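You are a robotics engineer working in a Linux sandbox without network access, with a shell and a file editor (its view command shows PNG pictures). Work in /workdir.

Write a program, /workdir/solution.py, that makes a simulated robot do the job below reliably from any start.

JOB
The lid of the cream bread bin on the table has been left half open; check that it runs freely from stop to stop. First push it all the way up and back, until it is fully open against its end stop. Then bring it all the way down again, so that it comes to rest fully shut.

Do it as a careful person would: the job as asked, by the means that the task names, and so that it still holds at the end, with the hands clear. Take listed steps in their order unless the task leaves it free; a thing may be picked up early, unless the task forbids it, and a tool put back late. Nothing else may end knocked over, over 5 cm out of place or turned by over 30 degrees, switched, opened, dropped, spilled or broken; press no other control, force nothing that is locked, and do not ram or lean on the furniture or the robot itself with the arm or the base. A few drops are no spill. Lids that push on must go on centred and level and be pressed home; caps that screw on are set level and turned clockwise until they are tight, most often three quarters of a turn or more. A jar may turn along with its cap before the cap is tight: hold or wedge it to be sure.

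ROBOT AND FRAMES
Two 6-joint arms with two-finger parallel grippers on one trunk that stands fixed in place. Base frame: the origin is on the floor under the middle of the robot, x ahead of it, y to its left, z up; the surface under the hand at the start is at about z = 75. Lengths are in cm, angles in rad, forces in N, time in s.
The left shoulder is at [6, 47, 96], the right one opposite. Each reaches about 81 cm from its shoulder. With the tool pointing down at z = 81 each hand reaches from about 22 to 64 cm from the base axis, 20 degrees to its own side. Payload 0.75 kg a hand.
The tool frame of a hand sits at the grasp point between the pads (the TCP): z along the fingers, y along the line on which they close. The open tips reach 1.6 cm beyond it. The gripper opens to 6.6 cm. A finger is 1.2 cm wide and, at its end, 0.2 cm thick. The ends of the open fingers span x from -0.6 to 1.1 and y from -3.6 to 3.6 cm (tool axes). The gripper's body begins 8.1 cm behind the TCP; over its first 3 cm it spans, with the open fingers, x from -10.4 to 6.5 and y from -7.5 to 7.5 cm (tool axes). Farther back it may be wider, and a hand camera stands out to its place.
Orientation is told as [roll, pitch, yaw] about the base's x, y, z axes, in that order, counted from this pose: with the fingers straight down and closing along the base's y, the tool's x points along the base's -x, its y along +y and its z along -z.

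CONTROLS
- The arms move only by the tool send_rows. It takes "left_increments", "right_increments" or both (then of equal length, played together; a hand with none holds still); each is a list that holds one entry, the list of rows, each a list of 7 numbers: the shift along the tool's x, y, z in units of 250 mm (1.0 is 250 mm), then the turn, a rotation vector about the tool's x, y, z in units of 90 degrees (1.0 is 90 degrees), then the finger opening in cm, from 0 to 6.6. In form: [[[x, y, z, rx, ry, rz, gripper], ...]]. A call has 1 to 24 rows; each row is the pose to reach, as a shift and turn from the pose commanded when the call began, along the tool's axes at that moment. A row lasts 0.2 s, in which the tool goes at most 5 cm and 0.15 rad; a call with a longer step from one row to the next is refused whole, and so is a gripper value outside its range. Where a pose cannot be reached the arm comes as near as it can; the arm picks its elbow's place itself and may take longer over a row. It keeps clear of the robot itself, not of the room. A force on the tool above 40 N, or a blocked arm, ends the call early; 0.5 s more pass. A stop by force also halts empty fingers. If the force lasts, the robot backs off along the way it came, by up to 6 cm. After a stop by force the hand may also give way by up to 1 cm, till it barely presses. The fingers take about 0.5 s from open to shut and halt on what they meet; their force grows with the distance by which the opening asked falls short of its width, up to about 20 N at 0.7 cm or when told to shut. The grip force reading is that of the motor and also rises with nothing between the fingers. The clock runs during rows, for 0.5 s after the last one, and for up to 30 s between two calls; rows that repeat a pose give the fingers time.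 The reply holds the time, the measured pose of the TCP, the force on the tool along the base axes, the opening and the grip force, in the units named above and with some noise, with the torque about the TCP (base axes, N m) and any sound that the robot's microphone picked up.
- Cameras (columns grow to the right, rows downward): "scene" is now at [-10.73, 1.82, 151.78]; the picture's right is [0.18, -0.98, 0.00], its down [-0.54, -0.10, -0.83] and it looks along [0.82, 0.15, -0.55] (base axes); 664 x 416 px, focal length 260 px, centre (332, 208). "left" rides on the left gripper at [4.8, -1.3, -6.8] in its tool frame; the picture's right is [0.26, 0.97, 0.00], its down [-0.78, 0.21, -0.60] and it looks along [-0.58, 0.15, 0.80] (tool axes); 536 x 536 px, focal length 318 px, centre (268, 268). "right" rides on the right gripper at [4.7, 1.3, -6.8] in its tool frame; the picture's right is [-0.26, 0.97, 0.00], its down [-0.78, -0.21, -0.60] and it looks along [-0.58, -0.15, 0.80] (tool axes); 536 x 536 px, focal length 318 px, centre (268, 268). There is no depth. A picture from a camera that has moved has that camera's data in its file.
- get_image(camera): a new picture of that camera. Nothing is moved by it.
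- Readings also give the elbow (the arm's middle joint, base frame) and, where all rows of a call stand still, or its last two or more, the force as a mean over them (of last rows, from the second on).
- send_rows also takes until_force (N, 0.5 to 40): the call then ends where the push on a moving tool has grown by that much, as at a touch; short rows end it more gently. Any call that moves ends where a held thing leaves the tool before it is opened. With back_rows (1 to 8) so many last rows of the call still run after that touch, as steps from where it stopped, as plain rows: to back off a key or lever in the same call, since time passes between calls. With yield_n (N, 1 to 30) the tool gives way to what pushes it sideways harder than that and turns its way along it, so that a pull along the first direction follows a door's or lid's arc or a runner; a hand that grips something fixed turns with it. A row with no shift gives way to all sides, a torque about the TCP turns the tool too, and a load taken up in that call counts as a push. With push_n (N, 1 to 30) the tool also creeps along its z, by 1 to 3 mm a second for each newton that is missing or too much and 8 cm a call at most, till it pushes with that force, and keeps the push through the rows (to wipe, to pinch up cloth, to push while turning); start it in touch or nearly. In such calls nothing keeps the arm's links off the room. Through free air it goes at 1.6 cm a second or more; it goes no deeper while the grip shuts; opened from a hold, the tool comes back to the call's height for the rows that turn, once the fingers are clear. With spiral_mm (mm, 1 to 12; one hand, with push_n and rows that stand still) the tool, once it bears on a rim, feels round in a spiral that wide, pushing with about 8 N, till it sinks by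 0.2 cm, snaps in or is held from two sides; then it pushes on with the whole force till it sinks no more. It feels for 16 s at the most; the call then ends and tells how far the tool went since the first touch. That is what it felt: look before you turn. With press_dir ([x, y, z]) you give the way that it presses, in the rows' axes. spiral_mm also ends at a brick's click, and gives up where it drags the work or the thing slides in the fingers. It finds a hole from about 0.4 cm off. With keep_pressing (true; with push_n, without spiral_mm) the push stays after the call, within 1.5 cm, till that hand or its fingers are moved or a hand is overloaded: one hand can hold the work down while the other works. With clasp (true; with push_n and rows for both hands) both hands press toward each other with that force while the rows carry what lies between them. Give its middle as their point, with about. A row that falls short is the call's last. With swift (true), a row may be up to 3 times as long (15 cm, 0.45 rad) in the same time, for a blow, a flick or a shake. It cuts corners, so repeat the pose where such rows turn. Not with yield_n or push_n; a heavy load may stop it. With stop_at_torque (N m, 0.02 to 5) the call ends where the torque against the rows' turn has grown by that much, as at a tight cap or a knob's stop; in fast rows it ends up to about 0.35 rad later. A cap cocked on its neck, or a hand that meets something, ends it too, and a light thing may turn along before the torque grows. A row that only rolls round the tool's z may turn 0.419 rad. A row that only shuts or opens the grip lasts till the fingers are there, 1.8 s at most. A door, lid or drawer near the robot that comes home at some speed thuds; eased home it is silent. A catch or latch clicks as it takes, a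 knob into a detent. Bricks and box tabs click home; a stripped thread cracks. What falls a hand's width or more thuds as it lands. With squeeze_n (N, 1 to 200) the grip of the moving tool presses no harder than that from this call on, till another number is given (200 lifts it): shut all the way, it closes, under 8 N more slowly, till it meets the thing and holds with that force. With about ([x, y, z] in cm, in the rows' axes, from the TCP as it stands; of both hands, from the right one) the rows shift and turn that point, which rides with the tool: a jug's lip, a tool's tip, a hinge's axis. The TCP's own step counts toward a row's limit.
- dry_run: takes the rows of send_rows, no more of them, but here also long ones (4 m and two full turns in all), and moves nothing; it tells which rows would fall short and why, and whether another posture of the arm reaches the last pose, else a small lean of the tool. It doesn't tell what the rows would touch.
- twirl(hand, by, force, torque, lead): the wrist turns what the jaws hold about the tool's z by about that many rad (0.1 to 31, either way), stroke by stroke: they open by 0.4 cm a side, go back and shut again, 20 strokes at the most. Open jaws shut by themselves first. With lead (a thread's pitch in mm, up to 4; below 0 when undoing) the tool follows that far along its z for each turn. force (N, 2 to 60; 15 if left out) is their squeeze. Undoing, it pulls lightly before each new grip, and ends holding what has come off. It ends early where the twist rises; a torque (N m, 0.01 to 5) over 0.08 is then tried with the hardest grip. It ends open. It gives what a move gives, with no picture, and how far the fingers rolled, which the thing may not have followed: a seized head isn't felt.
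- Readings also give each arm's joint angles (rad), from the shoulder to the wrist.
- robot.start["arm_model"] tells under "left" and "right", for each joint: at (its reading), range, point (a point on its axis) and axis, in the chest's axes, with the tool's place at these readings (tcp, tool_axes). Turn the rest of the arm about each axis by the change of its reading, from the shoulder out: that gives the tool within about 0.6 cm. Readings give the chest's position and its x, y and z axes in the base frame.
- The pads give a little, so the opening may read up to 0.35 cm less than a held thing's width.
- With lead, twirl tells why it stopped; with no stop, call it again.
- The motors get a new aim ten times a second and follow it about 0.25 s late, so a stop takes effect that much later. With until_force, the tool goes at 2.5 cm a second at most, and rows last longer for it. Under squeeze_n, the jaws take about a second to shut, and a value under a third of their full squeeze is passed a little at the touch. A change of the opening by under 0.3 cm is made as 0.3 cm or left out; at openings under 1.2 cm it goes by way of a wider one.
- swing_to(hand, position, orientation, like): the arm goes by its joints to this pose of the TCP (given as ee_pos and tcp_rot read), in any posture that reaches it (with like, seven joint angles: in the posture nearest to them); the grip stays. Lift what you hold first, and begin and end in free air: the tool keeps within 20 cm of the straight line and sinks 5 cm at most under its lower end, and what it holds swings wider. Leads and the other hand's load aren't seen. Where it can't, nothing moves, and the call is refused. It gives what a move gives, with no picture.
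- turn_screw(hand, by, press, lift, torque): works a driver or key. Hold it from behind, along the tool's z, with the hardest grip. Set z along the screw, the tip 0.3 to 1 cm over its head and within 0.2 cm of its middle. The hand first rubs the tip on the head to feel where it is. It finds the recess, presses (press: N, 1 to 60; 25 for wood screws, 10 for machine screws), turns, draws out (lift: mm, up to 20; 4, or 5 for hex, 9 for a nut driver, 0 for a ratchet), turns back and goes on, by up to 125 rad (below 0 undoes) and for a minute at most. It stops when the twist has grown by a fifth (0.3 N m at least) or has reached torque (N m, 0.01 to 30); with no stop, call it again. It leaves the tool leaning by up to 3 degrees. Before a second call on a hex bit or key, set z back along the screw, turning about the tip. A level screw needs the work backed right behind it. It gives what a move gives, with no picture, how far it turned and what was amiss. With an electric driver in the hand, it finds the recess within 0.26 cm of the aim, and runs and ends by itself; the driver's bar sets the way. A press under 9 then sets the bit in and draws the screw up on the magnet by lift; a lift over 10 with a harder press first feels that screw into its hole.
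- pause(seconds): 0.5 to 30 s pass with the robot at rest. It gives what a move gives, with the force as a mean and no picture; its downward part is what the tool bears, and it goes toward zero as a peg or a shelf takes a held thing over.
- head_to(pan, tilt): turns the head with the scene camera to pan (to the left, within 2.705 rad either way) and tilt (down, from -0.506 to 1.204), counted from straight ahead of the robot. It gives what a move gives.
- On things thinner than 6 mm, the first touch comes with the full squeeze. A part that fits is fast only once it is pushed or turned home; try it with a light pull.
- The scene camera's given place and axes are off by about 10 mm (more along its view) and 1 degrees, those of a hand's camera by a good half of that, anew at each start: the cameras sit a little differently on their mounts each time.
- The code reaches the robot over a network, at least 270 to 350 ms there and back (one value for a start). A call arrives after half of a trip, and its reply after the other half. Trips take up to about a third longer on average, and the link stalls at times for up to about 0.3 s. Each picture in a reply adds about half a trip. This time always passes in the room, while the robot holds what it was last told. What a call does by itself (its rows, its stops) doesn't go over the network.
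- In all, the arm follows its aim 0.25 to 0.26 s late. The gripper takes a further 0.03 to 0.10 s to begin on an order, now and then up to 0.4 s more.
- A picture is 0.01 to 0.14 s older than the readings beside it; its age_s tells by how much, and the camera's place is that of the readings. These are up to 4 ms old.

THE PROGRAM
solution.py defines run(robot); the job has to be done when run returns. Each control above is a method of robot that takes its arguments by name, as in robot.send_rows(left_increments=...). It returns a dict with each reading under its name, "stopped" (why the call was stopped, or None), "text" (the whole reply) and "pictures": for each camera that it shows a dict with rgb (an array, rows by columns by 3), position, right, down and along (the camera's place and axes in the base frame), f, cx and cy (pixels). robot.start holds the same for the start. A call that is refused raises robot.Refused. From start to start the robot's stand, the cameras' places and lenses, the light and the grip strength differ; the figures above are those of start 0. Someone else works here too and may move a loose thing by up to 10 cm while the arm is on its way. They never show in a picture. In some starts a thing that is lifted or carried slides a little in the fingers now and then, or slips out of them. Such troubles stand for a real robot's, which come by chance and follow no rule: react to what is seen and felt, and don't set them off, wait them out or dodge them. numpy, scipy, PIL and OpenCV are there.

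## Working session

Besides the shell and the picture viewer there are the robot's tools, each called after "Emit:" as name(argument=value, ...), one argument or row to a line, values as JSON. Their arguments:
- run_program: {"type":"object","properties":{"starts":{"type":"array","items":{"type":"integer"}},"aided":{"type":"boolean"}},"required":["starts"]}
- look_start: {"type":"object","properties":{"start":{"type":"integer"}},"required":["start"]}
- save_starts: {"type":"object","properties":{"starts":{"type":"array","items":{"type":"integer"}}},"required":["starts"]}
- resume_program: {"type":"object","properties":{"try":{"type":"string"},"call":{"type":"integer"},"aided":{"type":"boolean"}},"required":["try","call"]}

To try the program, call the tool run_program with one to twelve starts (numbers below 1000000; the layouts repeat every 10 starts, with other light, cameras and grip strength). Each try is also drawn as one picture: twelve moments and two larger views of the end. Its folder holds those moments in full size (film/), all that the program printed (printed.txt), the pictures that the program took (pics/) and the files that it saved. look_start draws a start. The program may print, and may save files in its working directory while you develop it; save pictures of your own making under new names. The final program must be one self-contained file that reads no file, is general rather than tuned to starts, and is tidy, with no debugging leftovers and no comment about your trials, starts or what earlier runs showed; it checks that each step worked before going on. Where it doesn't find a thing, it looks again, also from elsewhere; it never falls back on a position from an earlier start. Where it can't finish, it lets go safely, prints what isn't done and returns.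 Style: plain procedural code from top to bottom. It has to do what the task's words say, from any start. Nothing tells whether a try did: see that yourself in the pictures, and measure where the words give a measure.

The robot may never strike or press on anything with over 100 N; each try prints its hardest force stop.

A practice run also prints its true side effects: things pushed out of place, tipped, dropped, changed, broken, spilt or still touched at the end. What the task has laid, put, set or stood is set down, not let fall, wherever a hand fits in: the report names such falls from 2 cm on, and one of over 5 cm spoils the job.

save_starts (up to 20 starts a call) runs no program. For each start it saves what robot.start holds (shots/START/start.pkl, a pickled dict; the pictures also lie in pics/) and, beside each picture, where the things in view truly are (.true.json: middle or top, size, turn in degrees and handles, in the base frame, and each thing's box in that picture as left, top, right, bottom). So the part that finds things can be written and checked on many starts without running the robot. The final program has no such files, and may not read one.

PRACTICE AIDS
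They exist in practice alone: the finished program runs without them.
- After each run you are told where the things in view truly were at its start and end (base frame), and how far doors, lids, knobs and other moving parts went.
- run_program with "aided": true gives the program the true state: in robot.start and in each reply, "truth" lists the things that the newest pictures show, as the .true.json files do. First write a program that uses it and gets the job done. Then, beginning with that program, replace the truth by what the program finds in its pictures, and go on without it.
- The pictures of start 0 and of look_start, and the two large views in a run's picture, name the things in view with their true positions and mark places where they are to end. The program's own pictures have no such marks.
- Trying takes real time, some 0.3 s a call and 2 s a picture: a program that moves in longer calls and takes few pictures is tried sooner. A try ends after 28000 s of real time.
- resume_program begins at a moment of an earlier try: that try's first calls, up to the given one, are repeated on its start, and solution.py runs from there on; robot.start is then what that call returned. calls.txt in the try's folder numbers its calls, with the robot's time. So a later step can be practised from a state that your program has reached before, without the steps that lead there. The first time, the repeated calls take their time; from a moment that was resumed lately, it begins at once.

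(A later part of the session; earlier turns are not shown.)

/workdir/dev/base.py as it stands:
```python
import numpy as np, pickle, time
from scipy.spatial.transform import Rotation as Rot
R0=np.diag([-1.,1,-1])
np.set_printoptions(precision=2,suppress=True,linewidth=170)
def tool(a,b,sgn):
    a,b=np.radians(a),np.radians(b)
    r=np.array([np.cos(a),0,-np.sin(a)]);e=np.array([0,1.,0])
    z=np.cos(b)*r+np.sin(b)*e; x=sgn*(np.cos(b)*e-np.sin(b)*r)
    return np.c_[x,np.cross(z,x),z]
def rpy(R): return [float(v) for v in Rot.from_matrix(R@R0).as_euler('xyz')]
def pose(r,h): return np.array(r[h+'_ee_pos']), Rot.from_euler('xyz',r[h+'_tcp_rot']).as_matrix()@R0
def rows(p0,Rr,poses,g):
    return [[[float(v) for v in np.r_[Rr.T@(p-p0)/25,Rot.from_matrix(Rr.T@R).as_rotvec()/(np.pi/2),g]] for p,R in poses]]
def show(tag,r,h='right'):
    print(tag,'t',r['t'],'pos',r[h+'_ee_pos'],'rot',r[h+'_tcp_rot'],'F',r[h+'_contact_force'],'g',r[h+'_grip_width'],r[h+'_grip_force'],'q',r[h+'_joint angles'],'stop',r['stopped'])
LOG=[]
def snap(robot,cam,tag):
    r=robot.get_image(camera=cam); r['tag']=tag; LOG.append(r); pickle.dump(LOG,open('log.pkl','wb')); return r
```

View /workdir/pics/a.png

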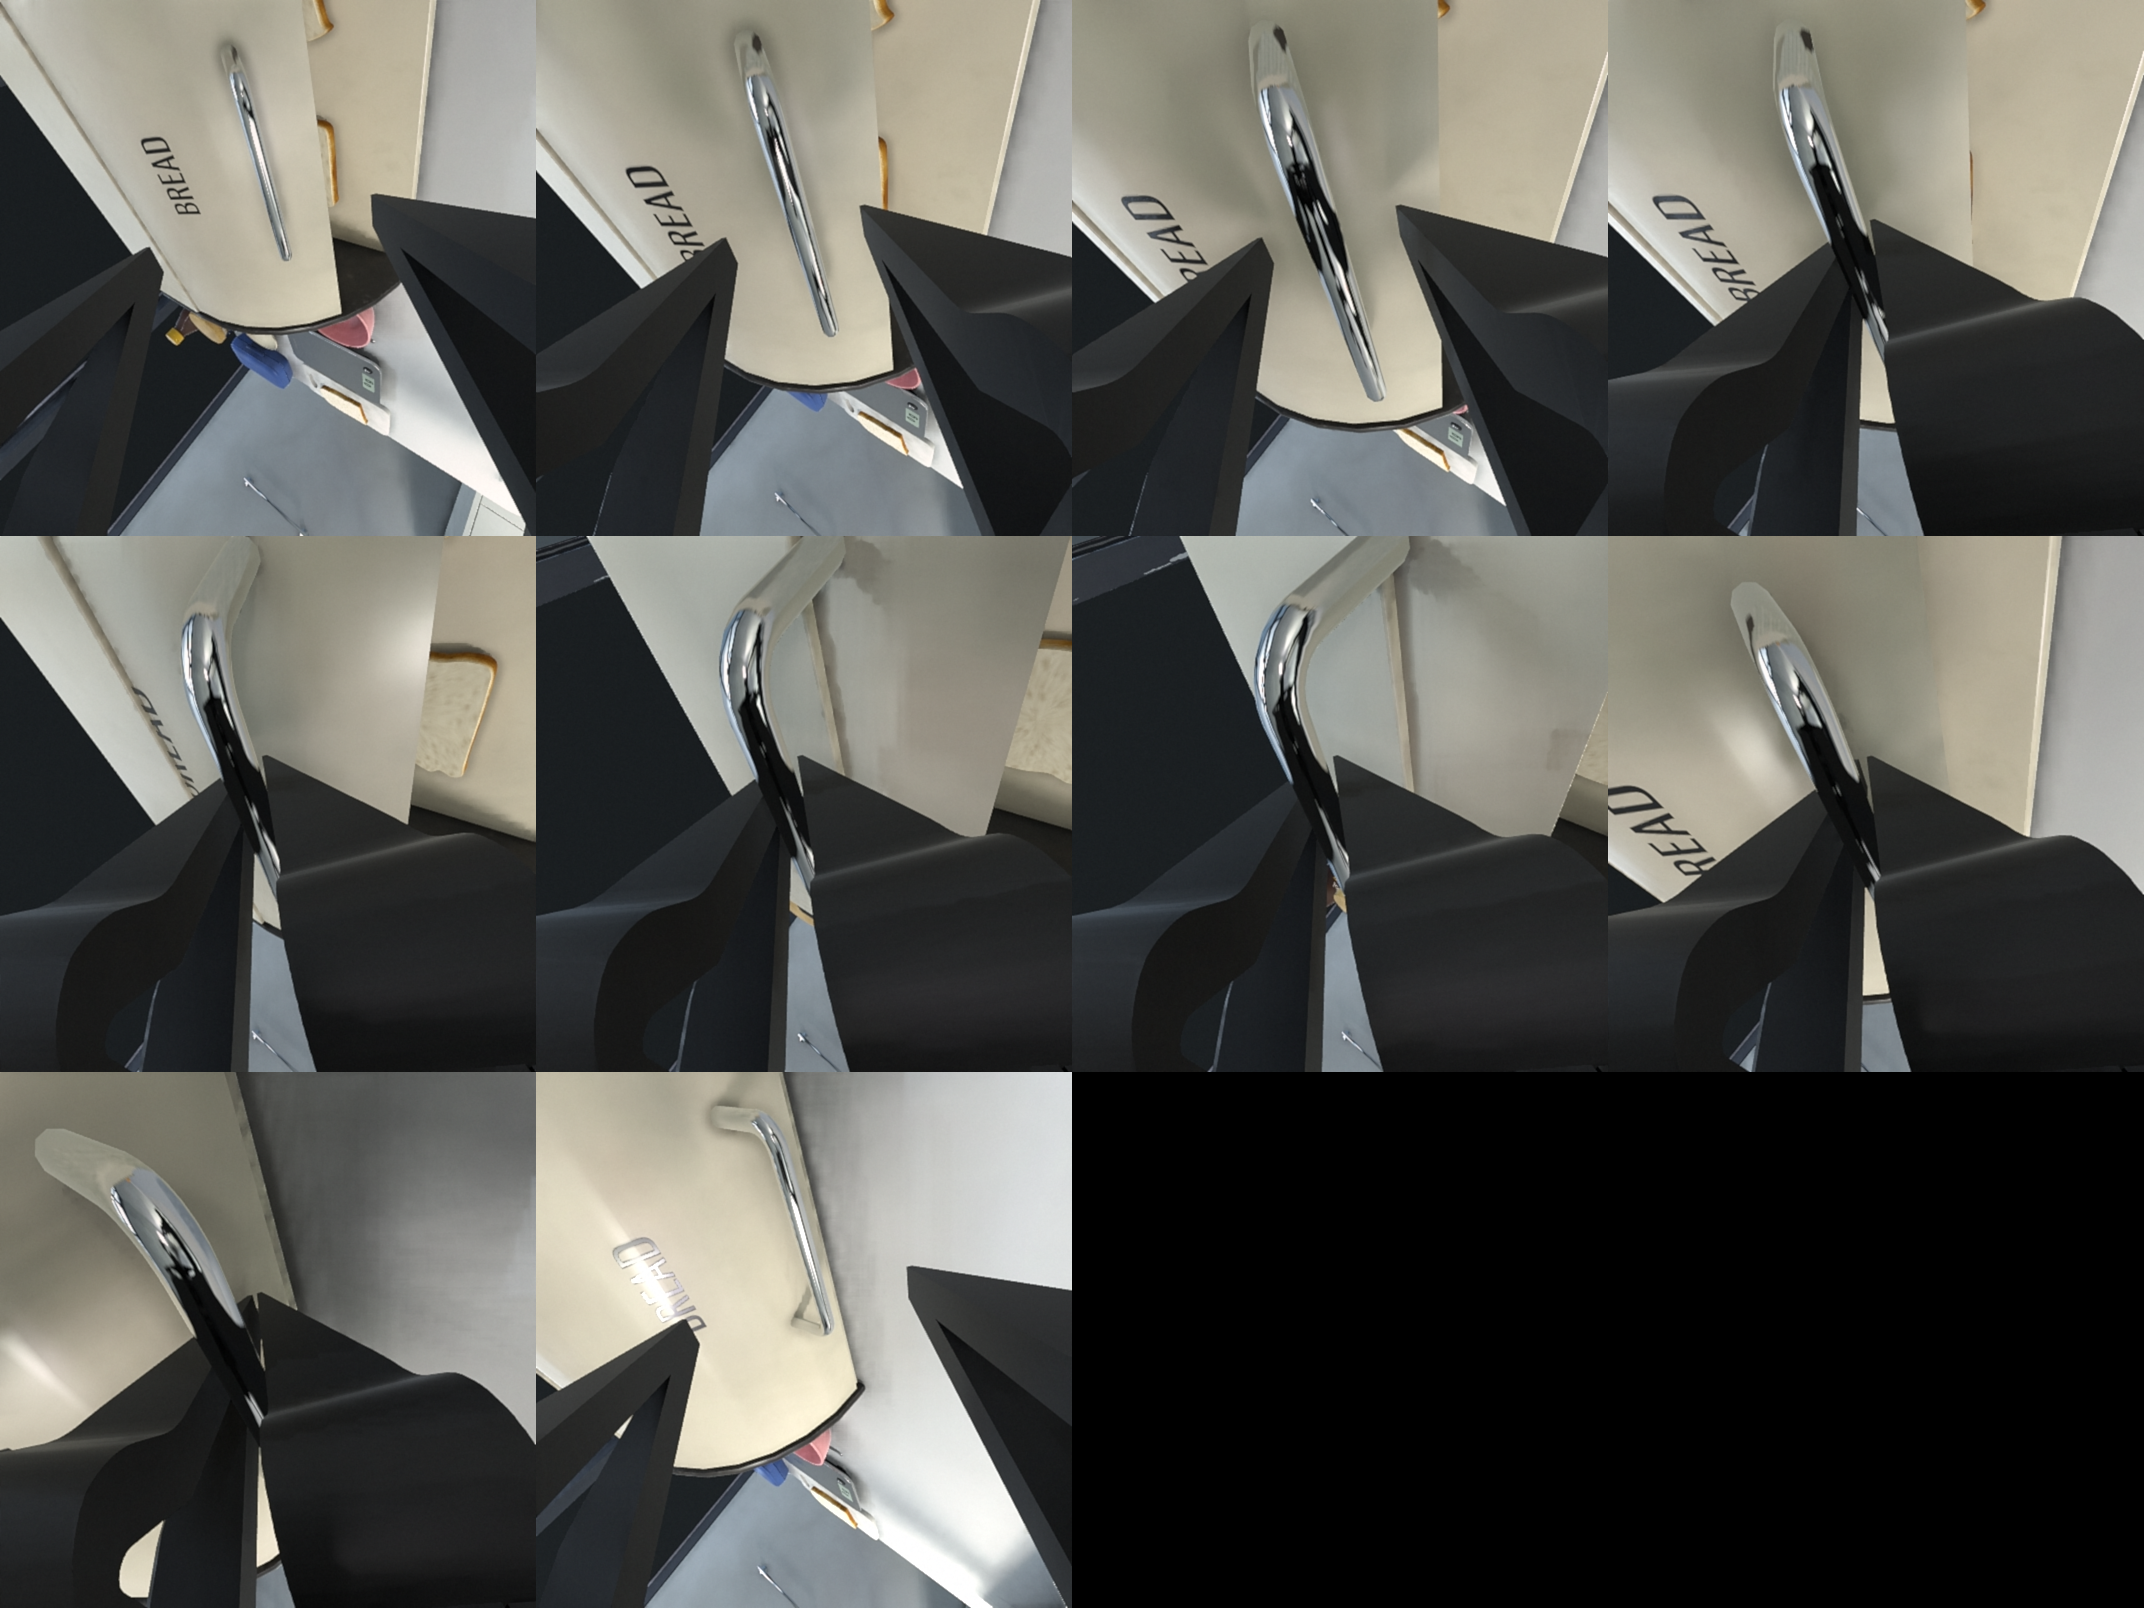

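View /workdir/pics/b.png

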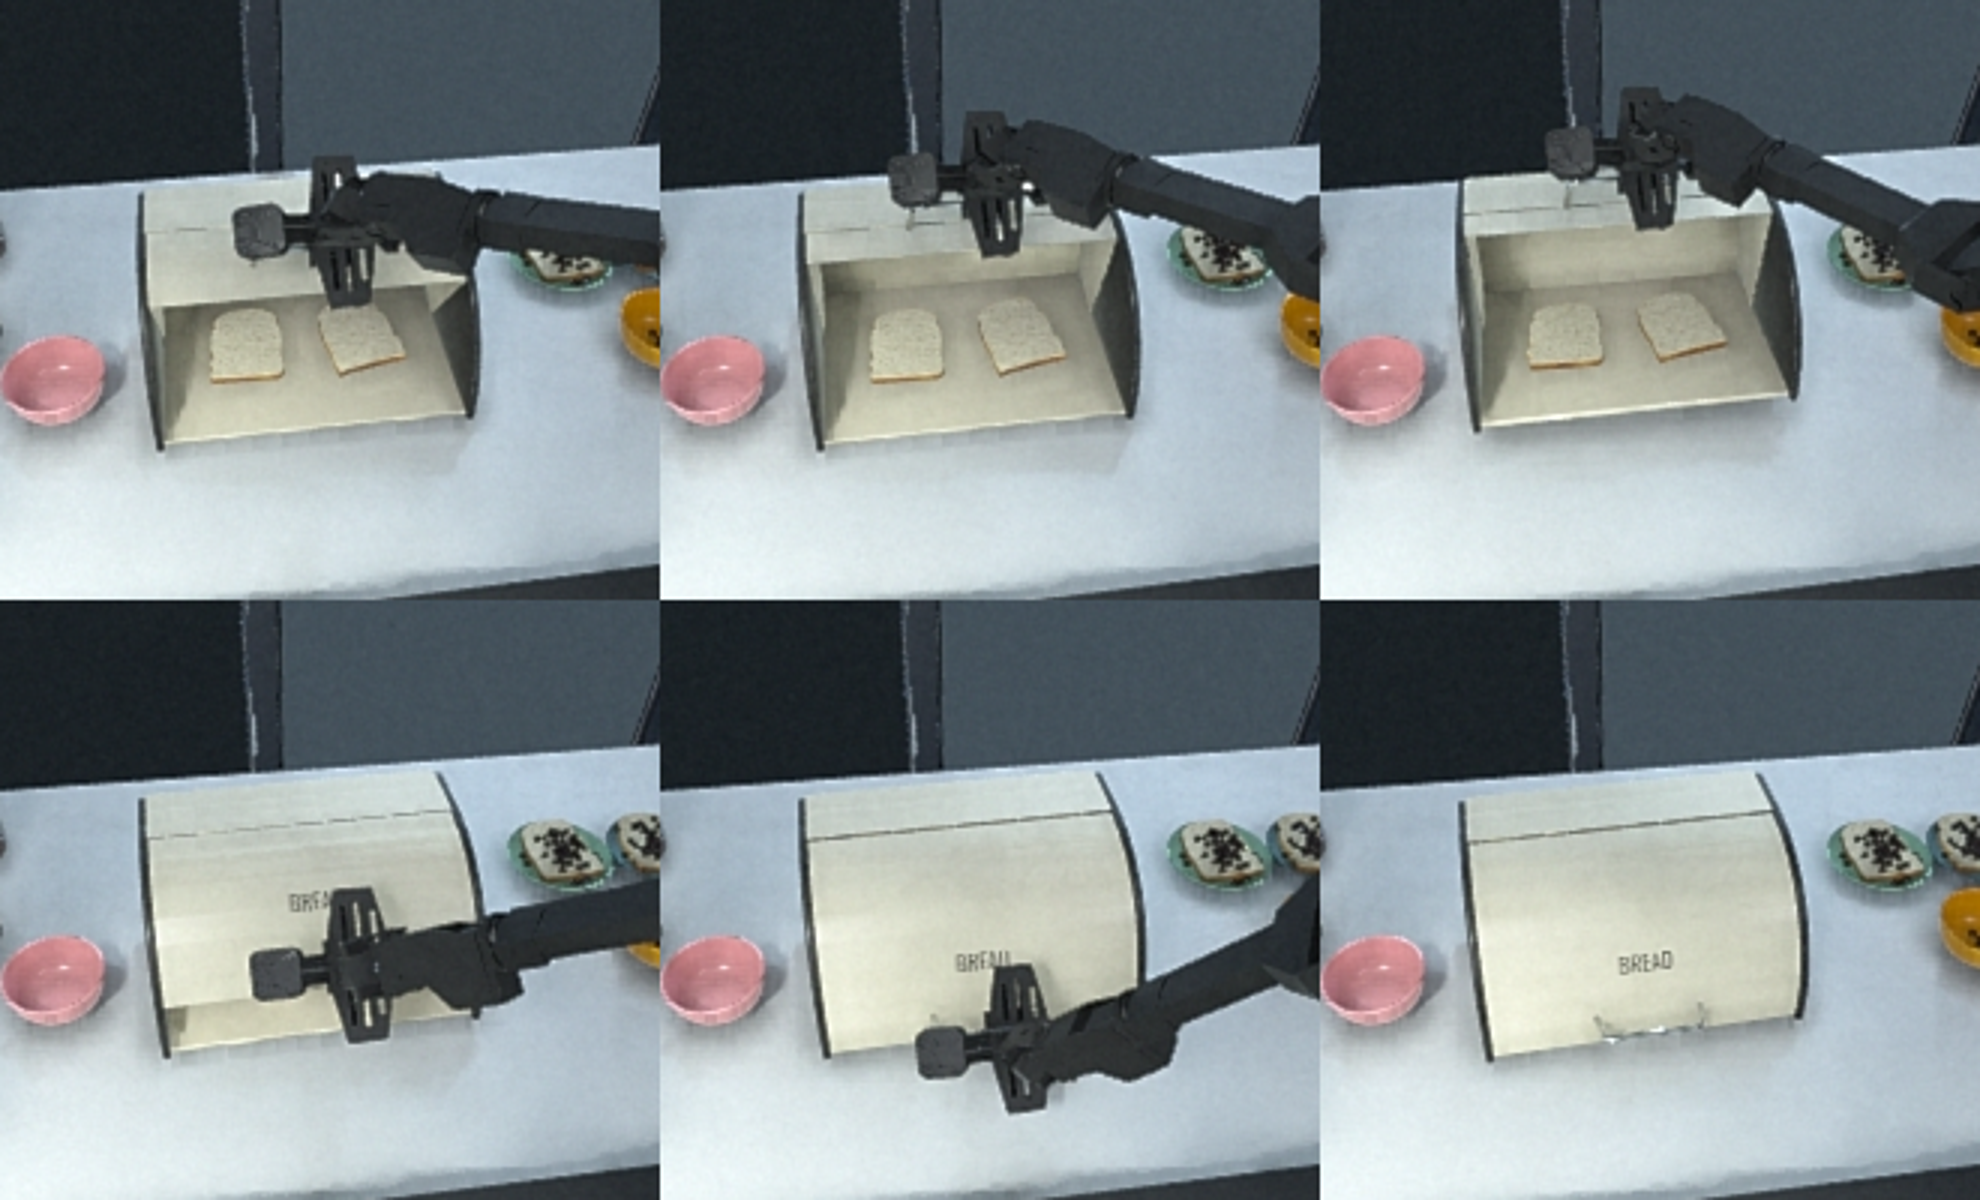

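```bash
cd /workdir; python3 -c "
import pickle,numpy as np
from PIL import Image
L={r['tag']:r for r in pickle.load(open('runs/002_start0/log.pkl','rb'))}
ims=[L[t]['pictures']['right']['rgb'] for t in ('v0','v4','w1','w2')]
Image.fromarray(np.vstack([np.hstack(ims[:2]),np.hstack(ims[2:])])).resize((2144,2144),Image.BICUBIC).save(f'pics/a.png')
"
```

```text
(no output)
```

View /workdir/pics/a.png

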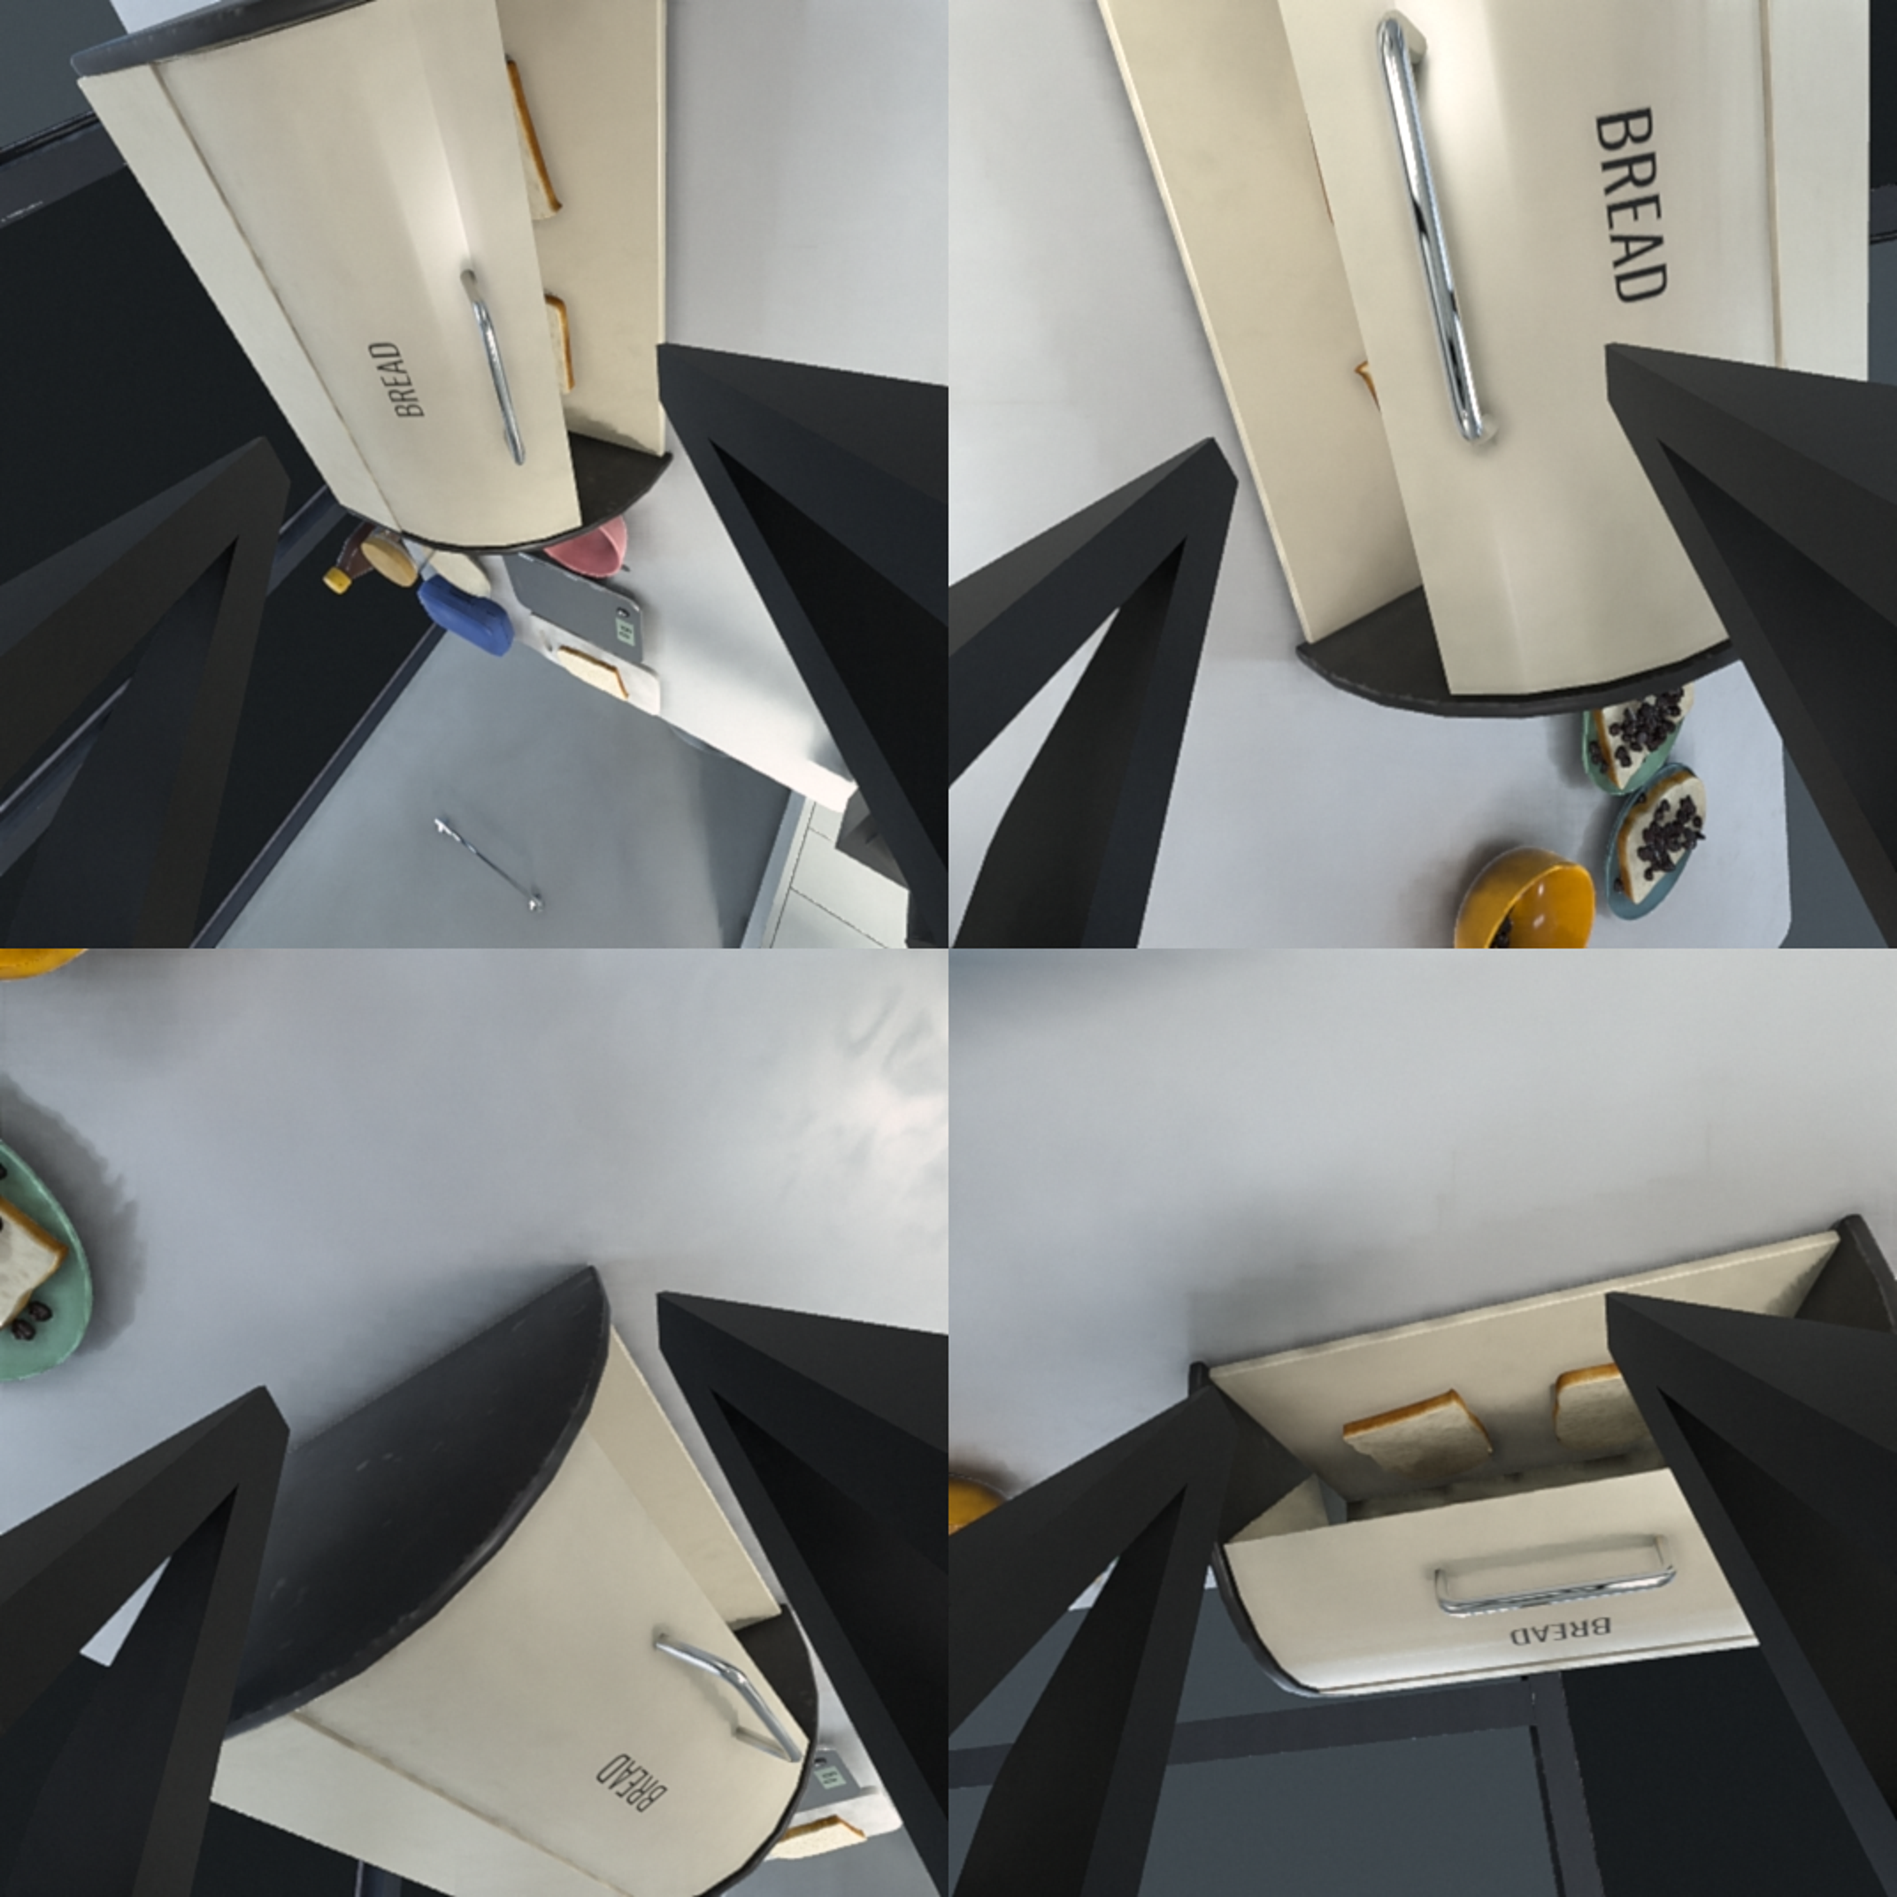

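```bash
cd /workdir; cat dev/base.py > solution.py; cat >> solution.py <<'EOF'
def tr(r):
    d={t['name']:t for t in r['truth']}
    l=d.get('bread bin lid',{});b=d.get('bread bin',{})
    return l.get('now'),l.get('handles'),b.get('centre'),b.get('yaw'),b.get('tilt')
def run(robot):
    s=robot.start; s['tag']='start'; LOG.append(dict(s))
    r=robot.swing_to(hand='left',position=[28,38,112],orientation=[0,0,0])
    r=robot.swing_to(hand='right',position=[26,-40,112],orientation=[0,0,0])
    r=robot.head_to(pan=-0.1,tilt=0.8)
    snap(robot,'right','park')
    r=snap(robot,'scene','scene')
    def H(a):
        th=np.radians(12.2+a); return piv+20.6*np.array([-np.cos(th),0,np.sin(th)])+[0,-1,0]
    R=tool(46,12,-1)
    for d,dy in ((20,-8),(11,-2)):
        piv=np.array([t for t in r['truth'] if t['name']=='bread bin lid'][0]['pivot'])
        cmd=H(35)-d*R[:,2]+[0,dy,0]
        r=robot.swing_to(hand='right',position=list(map(float,cmd)),orientation=rpy(R))
        r=snap(robot,'right','pre%d'%d); r['cmd']=(cmd,R); print(d,tr(r))
    def go(ps,g,**k):
        nonlocal cmd
        r=robot.send_rows(right_increments=rows(cmd,R,[(p,R) for p in ps],g),**k); cmd=ps[-1]
        r['cmd']=(cmd,R); r['tag']='move'; LOG.append(r)
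        p,_=pose(r,'right')
        print('  meas-cmd',p-cmd,'ang %.1f rad %.2f'%(np.degrees(np.arctan2(p[2]-piv[2],piv[0]-p[0]))-12.2,np.hypot(p[2]-piv[2],p[0]-piv[0])),'F',r['right_contact_force'],'g',r['right_grip_width'],r['stopped'],tr(r))
        return r
    off=np.array([0.4,0.4,0.7])
    r=go(list(np.linspace(cmd,H(35)+off-5*R[:,2],6)[1:]),6.6)
    r=snap(robot,'right','near')
    piv=np.array([t for t in r['truth'] if t['name']=='bread bin lid'][0]['pivot'])
    r=go(list(np.linspace(cmd,H(35)+off+0.2*R[:,2],6)[1:]),4.0)
    r=go([cmd]*3,0.0)
    r=snap(robot,'scene','grip')
    a=35
    for b in [42,50,58,66,72,75,77,79,81,82.5]:
        print(b,end=''); r=go([H(x)+[0,0,0.4] for x in np.linspace(a,b,5)[1:]],0.0); a=b
        if b in (72,82.5): snap(robot,'scene','sup%d'%b)
        if r['stopped']: print(r['text']); return
    for b in [76,68,60,52,44,36,28,20,12,6,2,-2,-5]:
        print(b,end=''); r=go([H(x)+[0,0,0.2] for x in np.linspace(a,b,5)[1:]],0.0); a=b
        if b in (6,-5): snap(robot,'scene','sdn%d'%b)
        if r['stopped']: print(r['text']); return
    r=go([cmd]*3,2.5)
    r=go(list(np.linspace(cmd,cmd-12*R[:,2],8)[1:]),2.5)
    r=go([cmd]*3,6.6)
    snap(robot,'right','end')
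    r=robot.swing_to(hand='right',position=[26,-40,112],orientation=[0,0,0])
    r=snap(robot,'scene','send'); print(tr(r))
EOF
```

```text
(no output)
```

Emit:
run_program(
  starts=[1,2,3,4,5,6,7,8,9,10,11,12],
  aided=true,
)

```text
start 1: the program ran to its end; ended at 64 s after 47 calls; force stops 0; side effects: none; picture: runs/004_start1/film.png
truly, at the start (base frame, cm): bread bin lid middle [51.5, -10.0, 91.0], turned to 35.0 degrees (shut 0.0, open 78.0); bread bin middle [50.1, -10.0, 84.2], turned -90.0 degrees; bread slice middle [51.1, -2.7, 76.6]; pink bowl middle [46.5, 20.5, 77.5], turned -90.0 degrees; bread slice middle [51.3, -17.1, 76.6]; chocolate chip middle [45.2, -53.3, 76.0], turned -33.0 degrees; chocolate chip middle [44.1, -53.7, 76.0], turned 12.0 degrees; chocolate chip middle [43.9, -54.8, 76.0], turned -25.0 degrees; chocolate chip middle [42.8, -55.3, 76.0], turned -50.0 degrees; yellow bowl middle [45.6, -56.3, 77.5], turned -90.0 degrees; chocolate chip middle [59.0, -47.7, 77.7], turned -166.0 degrees; chocolate chip middle [41.8, -57.5, 76.7], turned -122.0 degrees; chocolate chip middle [42.6, -57.2, 76.4], turned -18.0 degrees; chocolate chip middle [42.7, -56.4, 76.0], turned 175.0 degrees; chocolate chip middle [43.4, -57.7, 76.9], turned 67.0 degrees; chocolate chip middle [60.1, -47.9, 77.9], turned -147.0 degrees
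truly, at the end (base frame, cm): bread bin lid middle [42.5, -10.6, 86.6], turned to -0.0 degrees (shut 0.0, open 78.0); kitchen scale tare button middle [42.6, 38.0, 76.9], slid to -0.0 (shut 0.0, open 0.2); chocolate chip middle [41.8, -57.5, 76.7], turned -122.0 degrees; chocolate chip middle [44.1, -53.7, 76.0], turned 12.0 degrees; chocolate chip middle [42.8, -55.3, 76.0], turned -50.0 degrees; chocolate chip middle [42.8, -58.4, 77.3], turned -26.0 degrees; chocolate chip middle [42.6, -57.2, 76.4], turned -18.0 degrees; chocolate chip middle [45.2, -53.3, 76.0], turned -33.0 degrees; chocolate chip middle [43.4, -57.7, 76.9], turned 67.0 degrees; chocolate chip middle [43.9, -54.8, 76.0], turned -25.0 degrees; chocolate chip middle [42.7, -56.4, 76.0], turned 175.0 degrees; yellow bowl middle [45.6, -56.3, 77.5], turned -90.0 degrees; kitchen scale middle [51.2, 43.5, 75.9], turned -90.0 degrees; pink bowl middle [46.5, 20.5, 77.5], turned -90.0 degrees; chocolate chip middle [45.2, -56.2, 75.9], turned -179.0 degrees; chocolate chip middle [44.5, -57.4, 75.9], turned -32.0 degrees
truly, parts that move: bread bin lid turns from 0 (shut) to 78 (open) degrees: 35 at the start, 0 to 78 on the way, -0 at the end; kitchen scale tare button slides from 0 (shut) to 2 (open) mm: -0 at the start, -0 to -0 on the way, -0 at the end
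0, 0)
82.5  meas-cmd [-0.74  0.25 -0.39] ang 80.4 rad 20.56 F [-22.7, -15.5, 0.5] g 0.49 None (78.0, [[55.2, -10.0, 96.8]], [50.4, -10.0, 84.7], -90.0, 2)
76  meas-cmd [ 0.38  0.24 -0.63] ang 77.0 rad 20.16 F [17.3, 16.6, 7.1] g 0.47 None (76.3, [[53.9, -10.0, 96.6]], [50.1, -10.0, 84.2], -90.0, 0)
68  meas-cmd [ 0.32  0.24 -0.69] ang 68.7 rad 20.07 F [16.5, 16.3, 5.7] g 0.49 None (68.1, [[51.0, -10.0, 96.3]], [50.1, -10.0, 84.2], -90.0, 0)
60  meas-cmd [ 0.25  0.2  -0.72] ang 60.2 rad 20.03 F [13.4, 15.3, 4.6] g 0.5 None (60.0, [[48.2, -10.0, 95.6]], [50.1, -10.0, 84.2], -90.0, 0)
52  meas-cmd [ 0.3   0.15 -0.75] ang 52.1 rad 19.98 F [10.3, 13.6, 4.5] g 0.5 None (52.1, [[45.5, -10.0, 94.5]], [50.1, -10.0, 84.2], -90.0, 0)
44  meas-cmd [ 0.03  0.1  -1.02] ang 42.8 rad 19.91 F [9.5, 14.8, 0.5] g 0.49 None (43.0, [[42.7, -10.0, 92.9]], [50.1, -10.0, 84.2], -90.0, 0)
36  meas-cmd [ 0.09  0.05 -1.07] ang 34.5 rad 19.90 F [12.4, 16.6, -3.7] g 0.47 None (35.2, [[40.5, -10.1, 91.1]], [50.1, -10.0, 84.2], -90.0, 0)
28  meas-cmd [ 0.45 -0.33 -0.4 ] ang 28.4 rad 20.13 F [9.1, 6.3, 0.4] g 0.47 None (29.7, [[38.9, -10.4, 89.7]], [49.8, -10.2, 84.2], -89.0, 0)
20  meas-cmd [ 0.58 -0.46 -0.16] ang 21.0 rad 20.13 F [6.8, -0.1, 5.0] g 0.43 None (22.6, [[37.2, -10.4, 87.7]], [49.7, -10.2, 84.2], -89.0, 0)
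12  meas-cmd [ 0.47 -0.56 -0.29] ang 12.3 rad 20.13 F [2.7, -2.8, 7.4] g 0.41 None (14.1, [[35.7, -10.5, 85.1]], [49.7, -10.2, 84.2], -89.0, 0)
6  meas-cmd [ 0.45 -0.61 -0.29] ang 6.1 rad 20.14 F [2.2, -4.4, 6.8] g 0.4 None (7.9, [[34.8, -10.5, 83.1]], [49.7, -10.2, 84.2], -89.0, 0)
2  meas-cmd [ 0.41 -0.65 -0.43] ang 1.6 rad 20.15 F [0.8, -4.5, 6.2] g 0.38 None (3.6, [[34.3, -10.5, 81.6]], [49.7, -10.2, 84.2], -89.0, 0)
-2  meas-cmd [ 0.41 -0.68 -0.26] ang -2.0 rad 20.18 F [2.6, -1.7, 4.8] g 0.38 None (0.0, [[34.0, -10.5, 80.3]], [49.7, -10.2, 84.2], -89.0, 0)
-5  meas-cmd [ 0.75 -0.61  0.69] ang -2.2 rad 19.99 F [-1.9, -12.4, 18.0] g 0.34 None (-0.0, [[34.0, -10.5, 80.3]], [49.7, -10.2, 84.2], -89.0, 0)
  meas-cmd [ 0.09 -0.48 -0.14] ang -4.8 rad 20.52 F [-1.6, -5.1, 6.6] g 2.56 None (-0.0, [[34.0, -10.5, 80.3]], [49.7, -10.2, 84.2], -89.0, 0)
  meas-cmd [-0.02 -0.18 -1.22] ang 7.1 rad 30.31 F [3.5, 14.2, -7.7] g 2.54 None (-0.0, [[33.4, -10.8, 80.3]], [49.1, -10.4, 84.2], -88.0, 0)
  meas-cmd [-0.03 -0.23 -1.19] ang 7.1 rad 30.33 F [4.4, 11.6, -7.9] g 6.53 None (-0.0, [[33.4, -10.8, 80.3]], [49.1, -10.4, 84.2], -88.0, 0)
(-0.0, [[33.4, -10.8, 80.3]], None, None, None)

start 2: the program ran to its end; ended at 66 s after 47 calls; force stops 0; side effects: none; picture: runs/004_start2/film.png
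truly, at the start (base frame, cm): bread bin lid middle [61.5, -5.0, 91.0], turned to 35.0 degrees (shut 0.0, open 78.0); bread slice middle [61.3, -12.1, 76.6]; bread bin middle [60.1, -5.0, 84.2], turned -90.0 degrees; bread slice middle [61.1, 2.3, 76.6]; pink bowl middle [56.5, 25.5, 77.5], turned -90.0 degrees; yellow bowl middle [55.6, -51.3, 77.5], turned -90.0 degrees
truly, at the end (base frame, cm): bread bin lid middle [51.8, -6.0, 86.6], turned to -0.0 degrees (shut 0.0, open 78.0)
truly, parts that move: bread bin lid turns from 0 (shut) to 78 (open) degrees: 35 at the start, -0 to 77.2 on the way, -0 at the end; kitchen scale tare button slides from 0 (shut) to 2 (open) mm: -0 at the start, -0 to -0 on the way, -0 at the end
.0, 96.6]], [60.1, -5.0, 84.2], -90.0, 0)
82.5  meas-cmd [-1.09  0.49 -0.71] ang 79.5 rad 20.23 F [-1.0, 2.5, 4.7] g 0.34 None (77.2, [[64.3, -5.0, 96.6]], [60.1, -5.0, 84.2], -90.0, 0)
76  meas-cmd [-0.86  0.27 -0.75] ang 73.5 rad 20.10 F [25.3, 22.1, 12.1] g 0.34 None (72.1, [[62.4, -5.0, 96.5]], [60.1, -5.0, 84.2], -90.0, 0)
68  meas-cmd [-0.86  0.26 -1.05] ang 65.1 rad 19.93 F [21.0, 20.7, 9.8] g 0.34 None (64.1, [[59.6, -5.0, 96.0]], [60.1, -5.0, 84.2], -90.0, 0)
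60  meas-cmd [-0.96  0.27 -1.37] ang 56.3 rad 19.82 F [16.7, 19.5, 7.0] g 0.32 None (55.6, [[56.7, -5.0, 95.0]], [60.1, -5.0, 84.2], -90.0, 0)
52  meas-cmd [-0.97  0.28 -1.71] ang 47.5 rad 19.73 F [14.8, 18.6, 3.4] g 0.3 None (47.3, [[54.0, -5.0, 93.7]], [60.1, -5.0, 84.2], -90.0, 0)
44  meas-cmd [-1.17  0.26 -2.24] ang 37.9 rad 19.67 F [15.5, 21.1, -1.2] g 0.28 None (38.1, [[51.4, -5.0, 91.8]], [60.1, -5.0, 84.2], -90.0, 0)
36  meas-cmd [-1.09  0.27 -2.65] ang 28.9 rad 19.65 F [15.4, 21.5, -4.6] g 0.28 None (29.8, [[49.2, -5.0, 89.7]], [60.1, -5.0, 84.2], -90.0, 0)
28  meas-cmd [-1.03 -0.08 -2.74] ang 20.5 rad 19.92 F [15.8, 20.8, -7.6] g 0.28 None (22.2, [[47.3, -5.3, 87.6]], [59.9, -5.2, 84.2], -89.0, 0)
20  meas-cmd [-0.63 -0.51 -2.  ] ang 14.7 rad 20.26 F [12.7, 15.1, -6.0] g 0.28 None (17.2, [[46.1, -5.7, 86.1]], [59.6, -5.4, 84.2], -89.0, 0)
12  meas-cmd [ 0.02 -0.72 -0.36] ang 11.6 rad 20.52 F [11.1, 4.6, 1.1] g 0.28 None (14.5, [[45.4, -5.9, 85.2]], [59.3, -5.5, 84.2], -88.0, 0)
6  meas-cmd [-0.14 -0.8  -0.31] ang 5.6 rad 20.70 F [9.3, 4.0, 2.6] g 0.28 None (8.4, [[44.5, -6.0, 83.2]], [59.3, -5.5, 84.2], -88.0, 0)
2  meas-cmd [-0.22 -0.83 -0.38] ang 1.4 rad 20.77 F [4.8, 2.2, 4.9] g 0.28 None (4.3, [[44.0, -6.0, 81.8]], [59.3, -5.5, 84.2], -88.0, 0)
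-2  meas-cmd [-0.27 -0.88 -0.38] ang -2.6 rad 20.83 F [6.8, 2.4, 3.9] g 0.28 None (0.4, [[43.6, -6.0, 80.5]], [59.3, -5.5, 84.2], -88.0, 0)
-5  meas-cmd [-0.01 -0.77  0.42] ang -3.3 rad 20.70 F [0.5, -5.1, 13.5] g 0.28 None (-0.0, [[43.6, -6.0, 80.3]], [59.3, -5.5, 84.2], -88.0, 0)
  meas-cmd [-0.76 -0.38 -0.44] ang -5.9 rad 21.33 F [0.3, 0.0, 4.9] g 2.46 None (-0.0, [[43.6, -6.0, 80.3]], [59.3, -5.5, 84.2], -88.0, 0)
  meas-cmd [-0.9  -0.52 -1.85] ang 5.4 rad 30.95 F [7.3, 12.4, -8.5] g 2.46 None (-0.0, [[42.7, -6.4, 80.3]], [58.4, -5.7, 84.2], -88.0, 0)
  meas-cmd [-0.94 -0.59 -1.82] ang 5.5 rad 30.99 F [0.9, -0.8, -0.6] g 6.6 None (-0.0, [[42.7, -6.4, 80.3]], [58.4, -5.7, 84.2], -88.0, 0)
(-0.0, [[42.7, -6.4, 80.3]], None, None, None)

start 3: the program ran to its end; ended at 68 s after 47 calls; force stops 0; side effects: none; picture: runs/004_start3/film.png
truly, at the start (base frame, cm): bread bin lid middle [56.5, -10.0, 91.0], turned to 35.0 degrees (shut 0.0, open 78.0); pink bowl middle [51.5, 20.5, 77.5], turned -90.0 degrees; bread slice middle [56.1, -2.7, 76.6]; bread bin middle [55.1, -10.0, 84.2], turned -90.0 degrees; bread slice middle [56.3, -17.1, 76.6]
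truly, at the end (base frame, cm): bread bin lid middle [47.9, -10.3, 86.6], turned to -0.0 degrees (shut 0.0, open 78.0); chocolate chip middle [47.8, -58.4, 77.3], turned -26.0 degrees; chocolate chip middle [48.9, -54.8, 76.0], turned -25.0 degrees; pink bowl middle [51.5, 20.5, 77.5], turned -90.0 degrees; yellow bowl middle [50.6, -56.3, 77.5], turned -90.0 degrees
truly, parts that move: bread bin lid turns from 0 (shut) to 78 (open) degrees: 35 at the start, -0 to 78 on the way, -0 at the end; kitchen scale tare button slides from 0 (shut) to 2 (open) mm: -0 at the start, -0 to -0 on the way, -0 at the end
.0, 1)
82.5  meas-cmd [-0.51 -0.03 -0.56] ang 81.1 rad 20.40 F [-27.5, -18.8, 0.2] g 0.33 None (78.0, [[60.3, -10.0, 96.8]], [55.4, -10.0, 84.7], -90.0, 2)
76  meas-cmd [ 0.42  0.04 -0.72] ang 77.1 rad 20.07 F [21.6, 16.6, 8.1] g 0.33 None (76.3, [[58.9, -10.0, 96.5]], [55.1, -10.0, 84.2], -90.0, 0)
68  meas-cmd [ 0.32  0.07 -0.8 ] ang 68.6 rad 19.96 F [18.3, 15.5, 7.8] g 0.33 None (68.0, [[56.0, -10.0, 96.3]], [55.1, -10.0, 84.2], -90.0, 0)
60  meas-cmd [ 0.2   0.1  -0.94] ang 59.9 rad 19.83 F [14.0, 14.7, 6.6] g 0.3 None (59.6, [[53.1, -10.0, 95.5]], [55.1, -10.0, 84.2], -90.0, 0)
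52  meas-cmd [ 0.11  0.17 -1.07] ang 51.2 rad 19.78 F [12.8, 13.5, 4.4] g 0.3 None (51.5, [[50.4, -10.0, 94.4]], [55.1, -10.0, 84.2], -90.0, 0)
44  meas-cmd [-0.    0.16 -1.26] ang 42.3 rad 19.73 F [11.9, 14.9, 1.6] g 0.3 None (43.1, [[47.8, -10.0, 92.9]], [55.1, -10.0, 84.2], -90.0, 0)
36  meas-cmd [-0.14  0.16 -1.52] ang 33.1 rad 19.74 F [10.1, 15.7, -1.6] g 0.3 None (34.7, [[45.4, -10.0, 91.0]], [55.1, -10.0, 84.2], -90.0, 0)
28  meas-cmd [ 0.05 -0.01 -1.17] ang 26.0 rad 19.95 F [13.0, 14.1, -4.6] g 0.27 None (28.3, [[43.7, -10.2, 89.3]], [54.9, -10.1, 84.2], -90.0, 0)
20  meas-cmd [ 0.42 -0.23 -0.27] ang 20.5 rad 20.21 F [8.7, 6.0, 2.7] g 0.3 None (23.6, [[42.4, -10.4, 88.0]], [54.7, -10.2, 84.2], -89.0, 0)
12  meas-cmd [ 0.31 -0.29 -0.09] ang 12.6 rad 20.36 F [7.9, 3.7, 4.5] g 0.27 None (16.2, [[41.0, -10.4, 85.7]], [54.7, -10.2, 84.2], -89.0, 0)
6  meas-cmd [ 0.13 -0.36 -0.26] ang 5.9 rad 20.46 F [1.9, -2.1, 5.7] g 0.27 None (9.8, [[40.0, -10.4, 83.7]], [54.7, -10.2, 84.2], -89.0, 0)
2  meas-cmd [-0.01 -0.43 -0.46] ang 1.3 rad 20.55 F [-0.8, -3.5, 7.5] g 0.27 None (5.3, [[39.5, -10.4, 82.2]], [54.7, -10.2, 84.2], -89.0, 0)
-2  meas-cmd [-0.13 -0.44 -0.68] ang -3.4 rad 20.64 F [-2.9, -2.5, 7.7] g 0.24 None (0.8, [[39.1, -10.4, 80.6]], [54.7, -10.2, 84.2], -89.0, 0)
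-5  meas-cmd [ 0.08 -0.36 -0.  ] ang -4.4 rad 20.55 F [-3.3, -5.9, 12.7] g 0.24 None (-0.0, [[39.0, -10.4, 80.3]], [54.7, -10.2, 84.2], -89.0, 0)
  meas-cmd [-0.07 -0.27 -0.05] ang -4.6 rad 20.69 F [-2.6, 0.1, 0.5] g 2.46 None (-0.0, [[39.0, -10.4, 80.3]], [54.7, -10.2, 84.2], -89.0, 0)
  meas-cmd [-0.11 -0.35 -1.56] ang 6.4 rad 30.29 F [6.4, 11.7, -9.3] g 2.49 None (-0.0, [[38.8, -10.5, 80.3]], [54.5, -10.2, 84.2], -89.0, 0)
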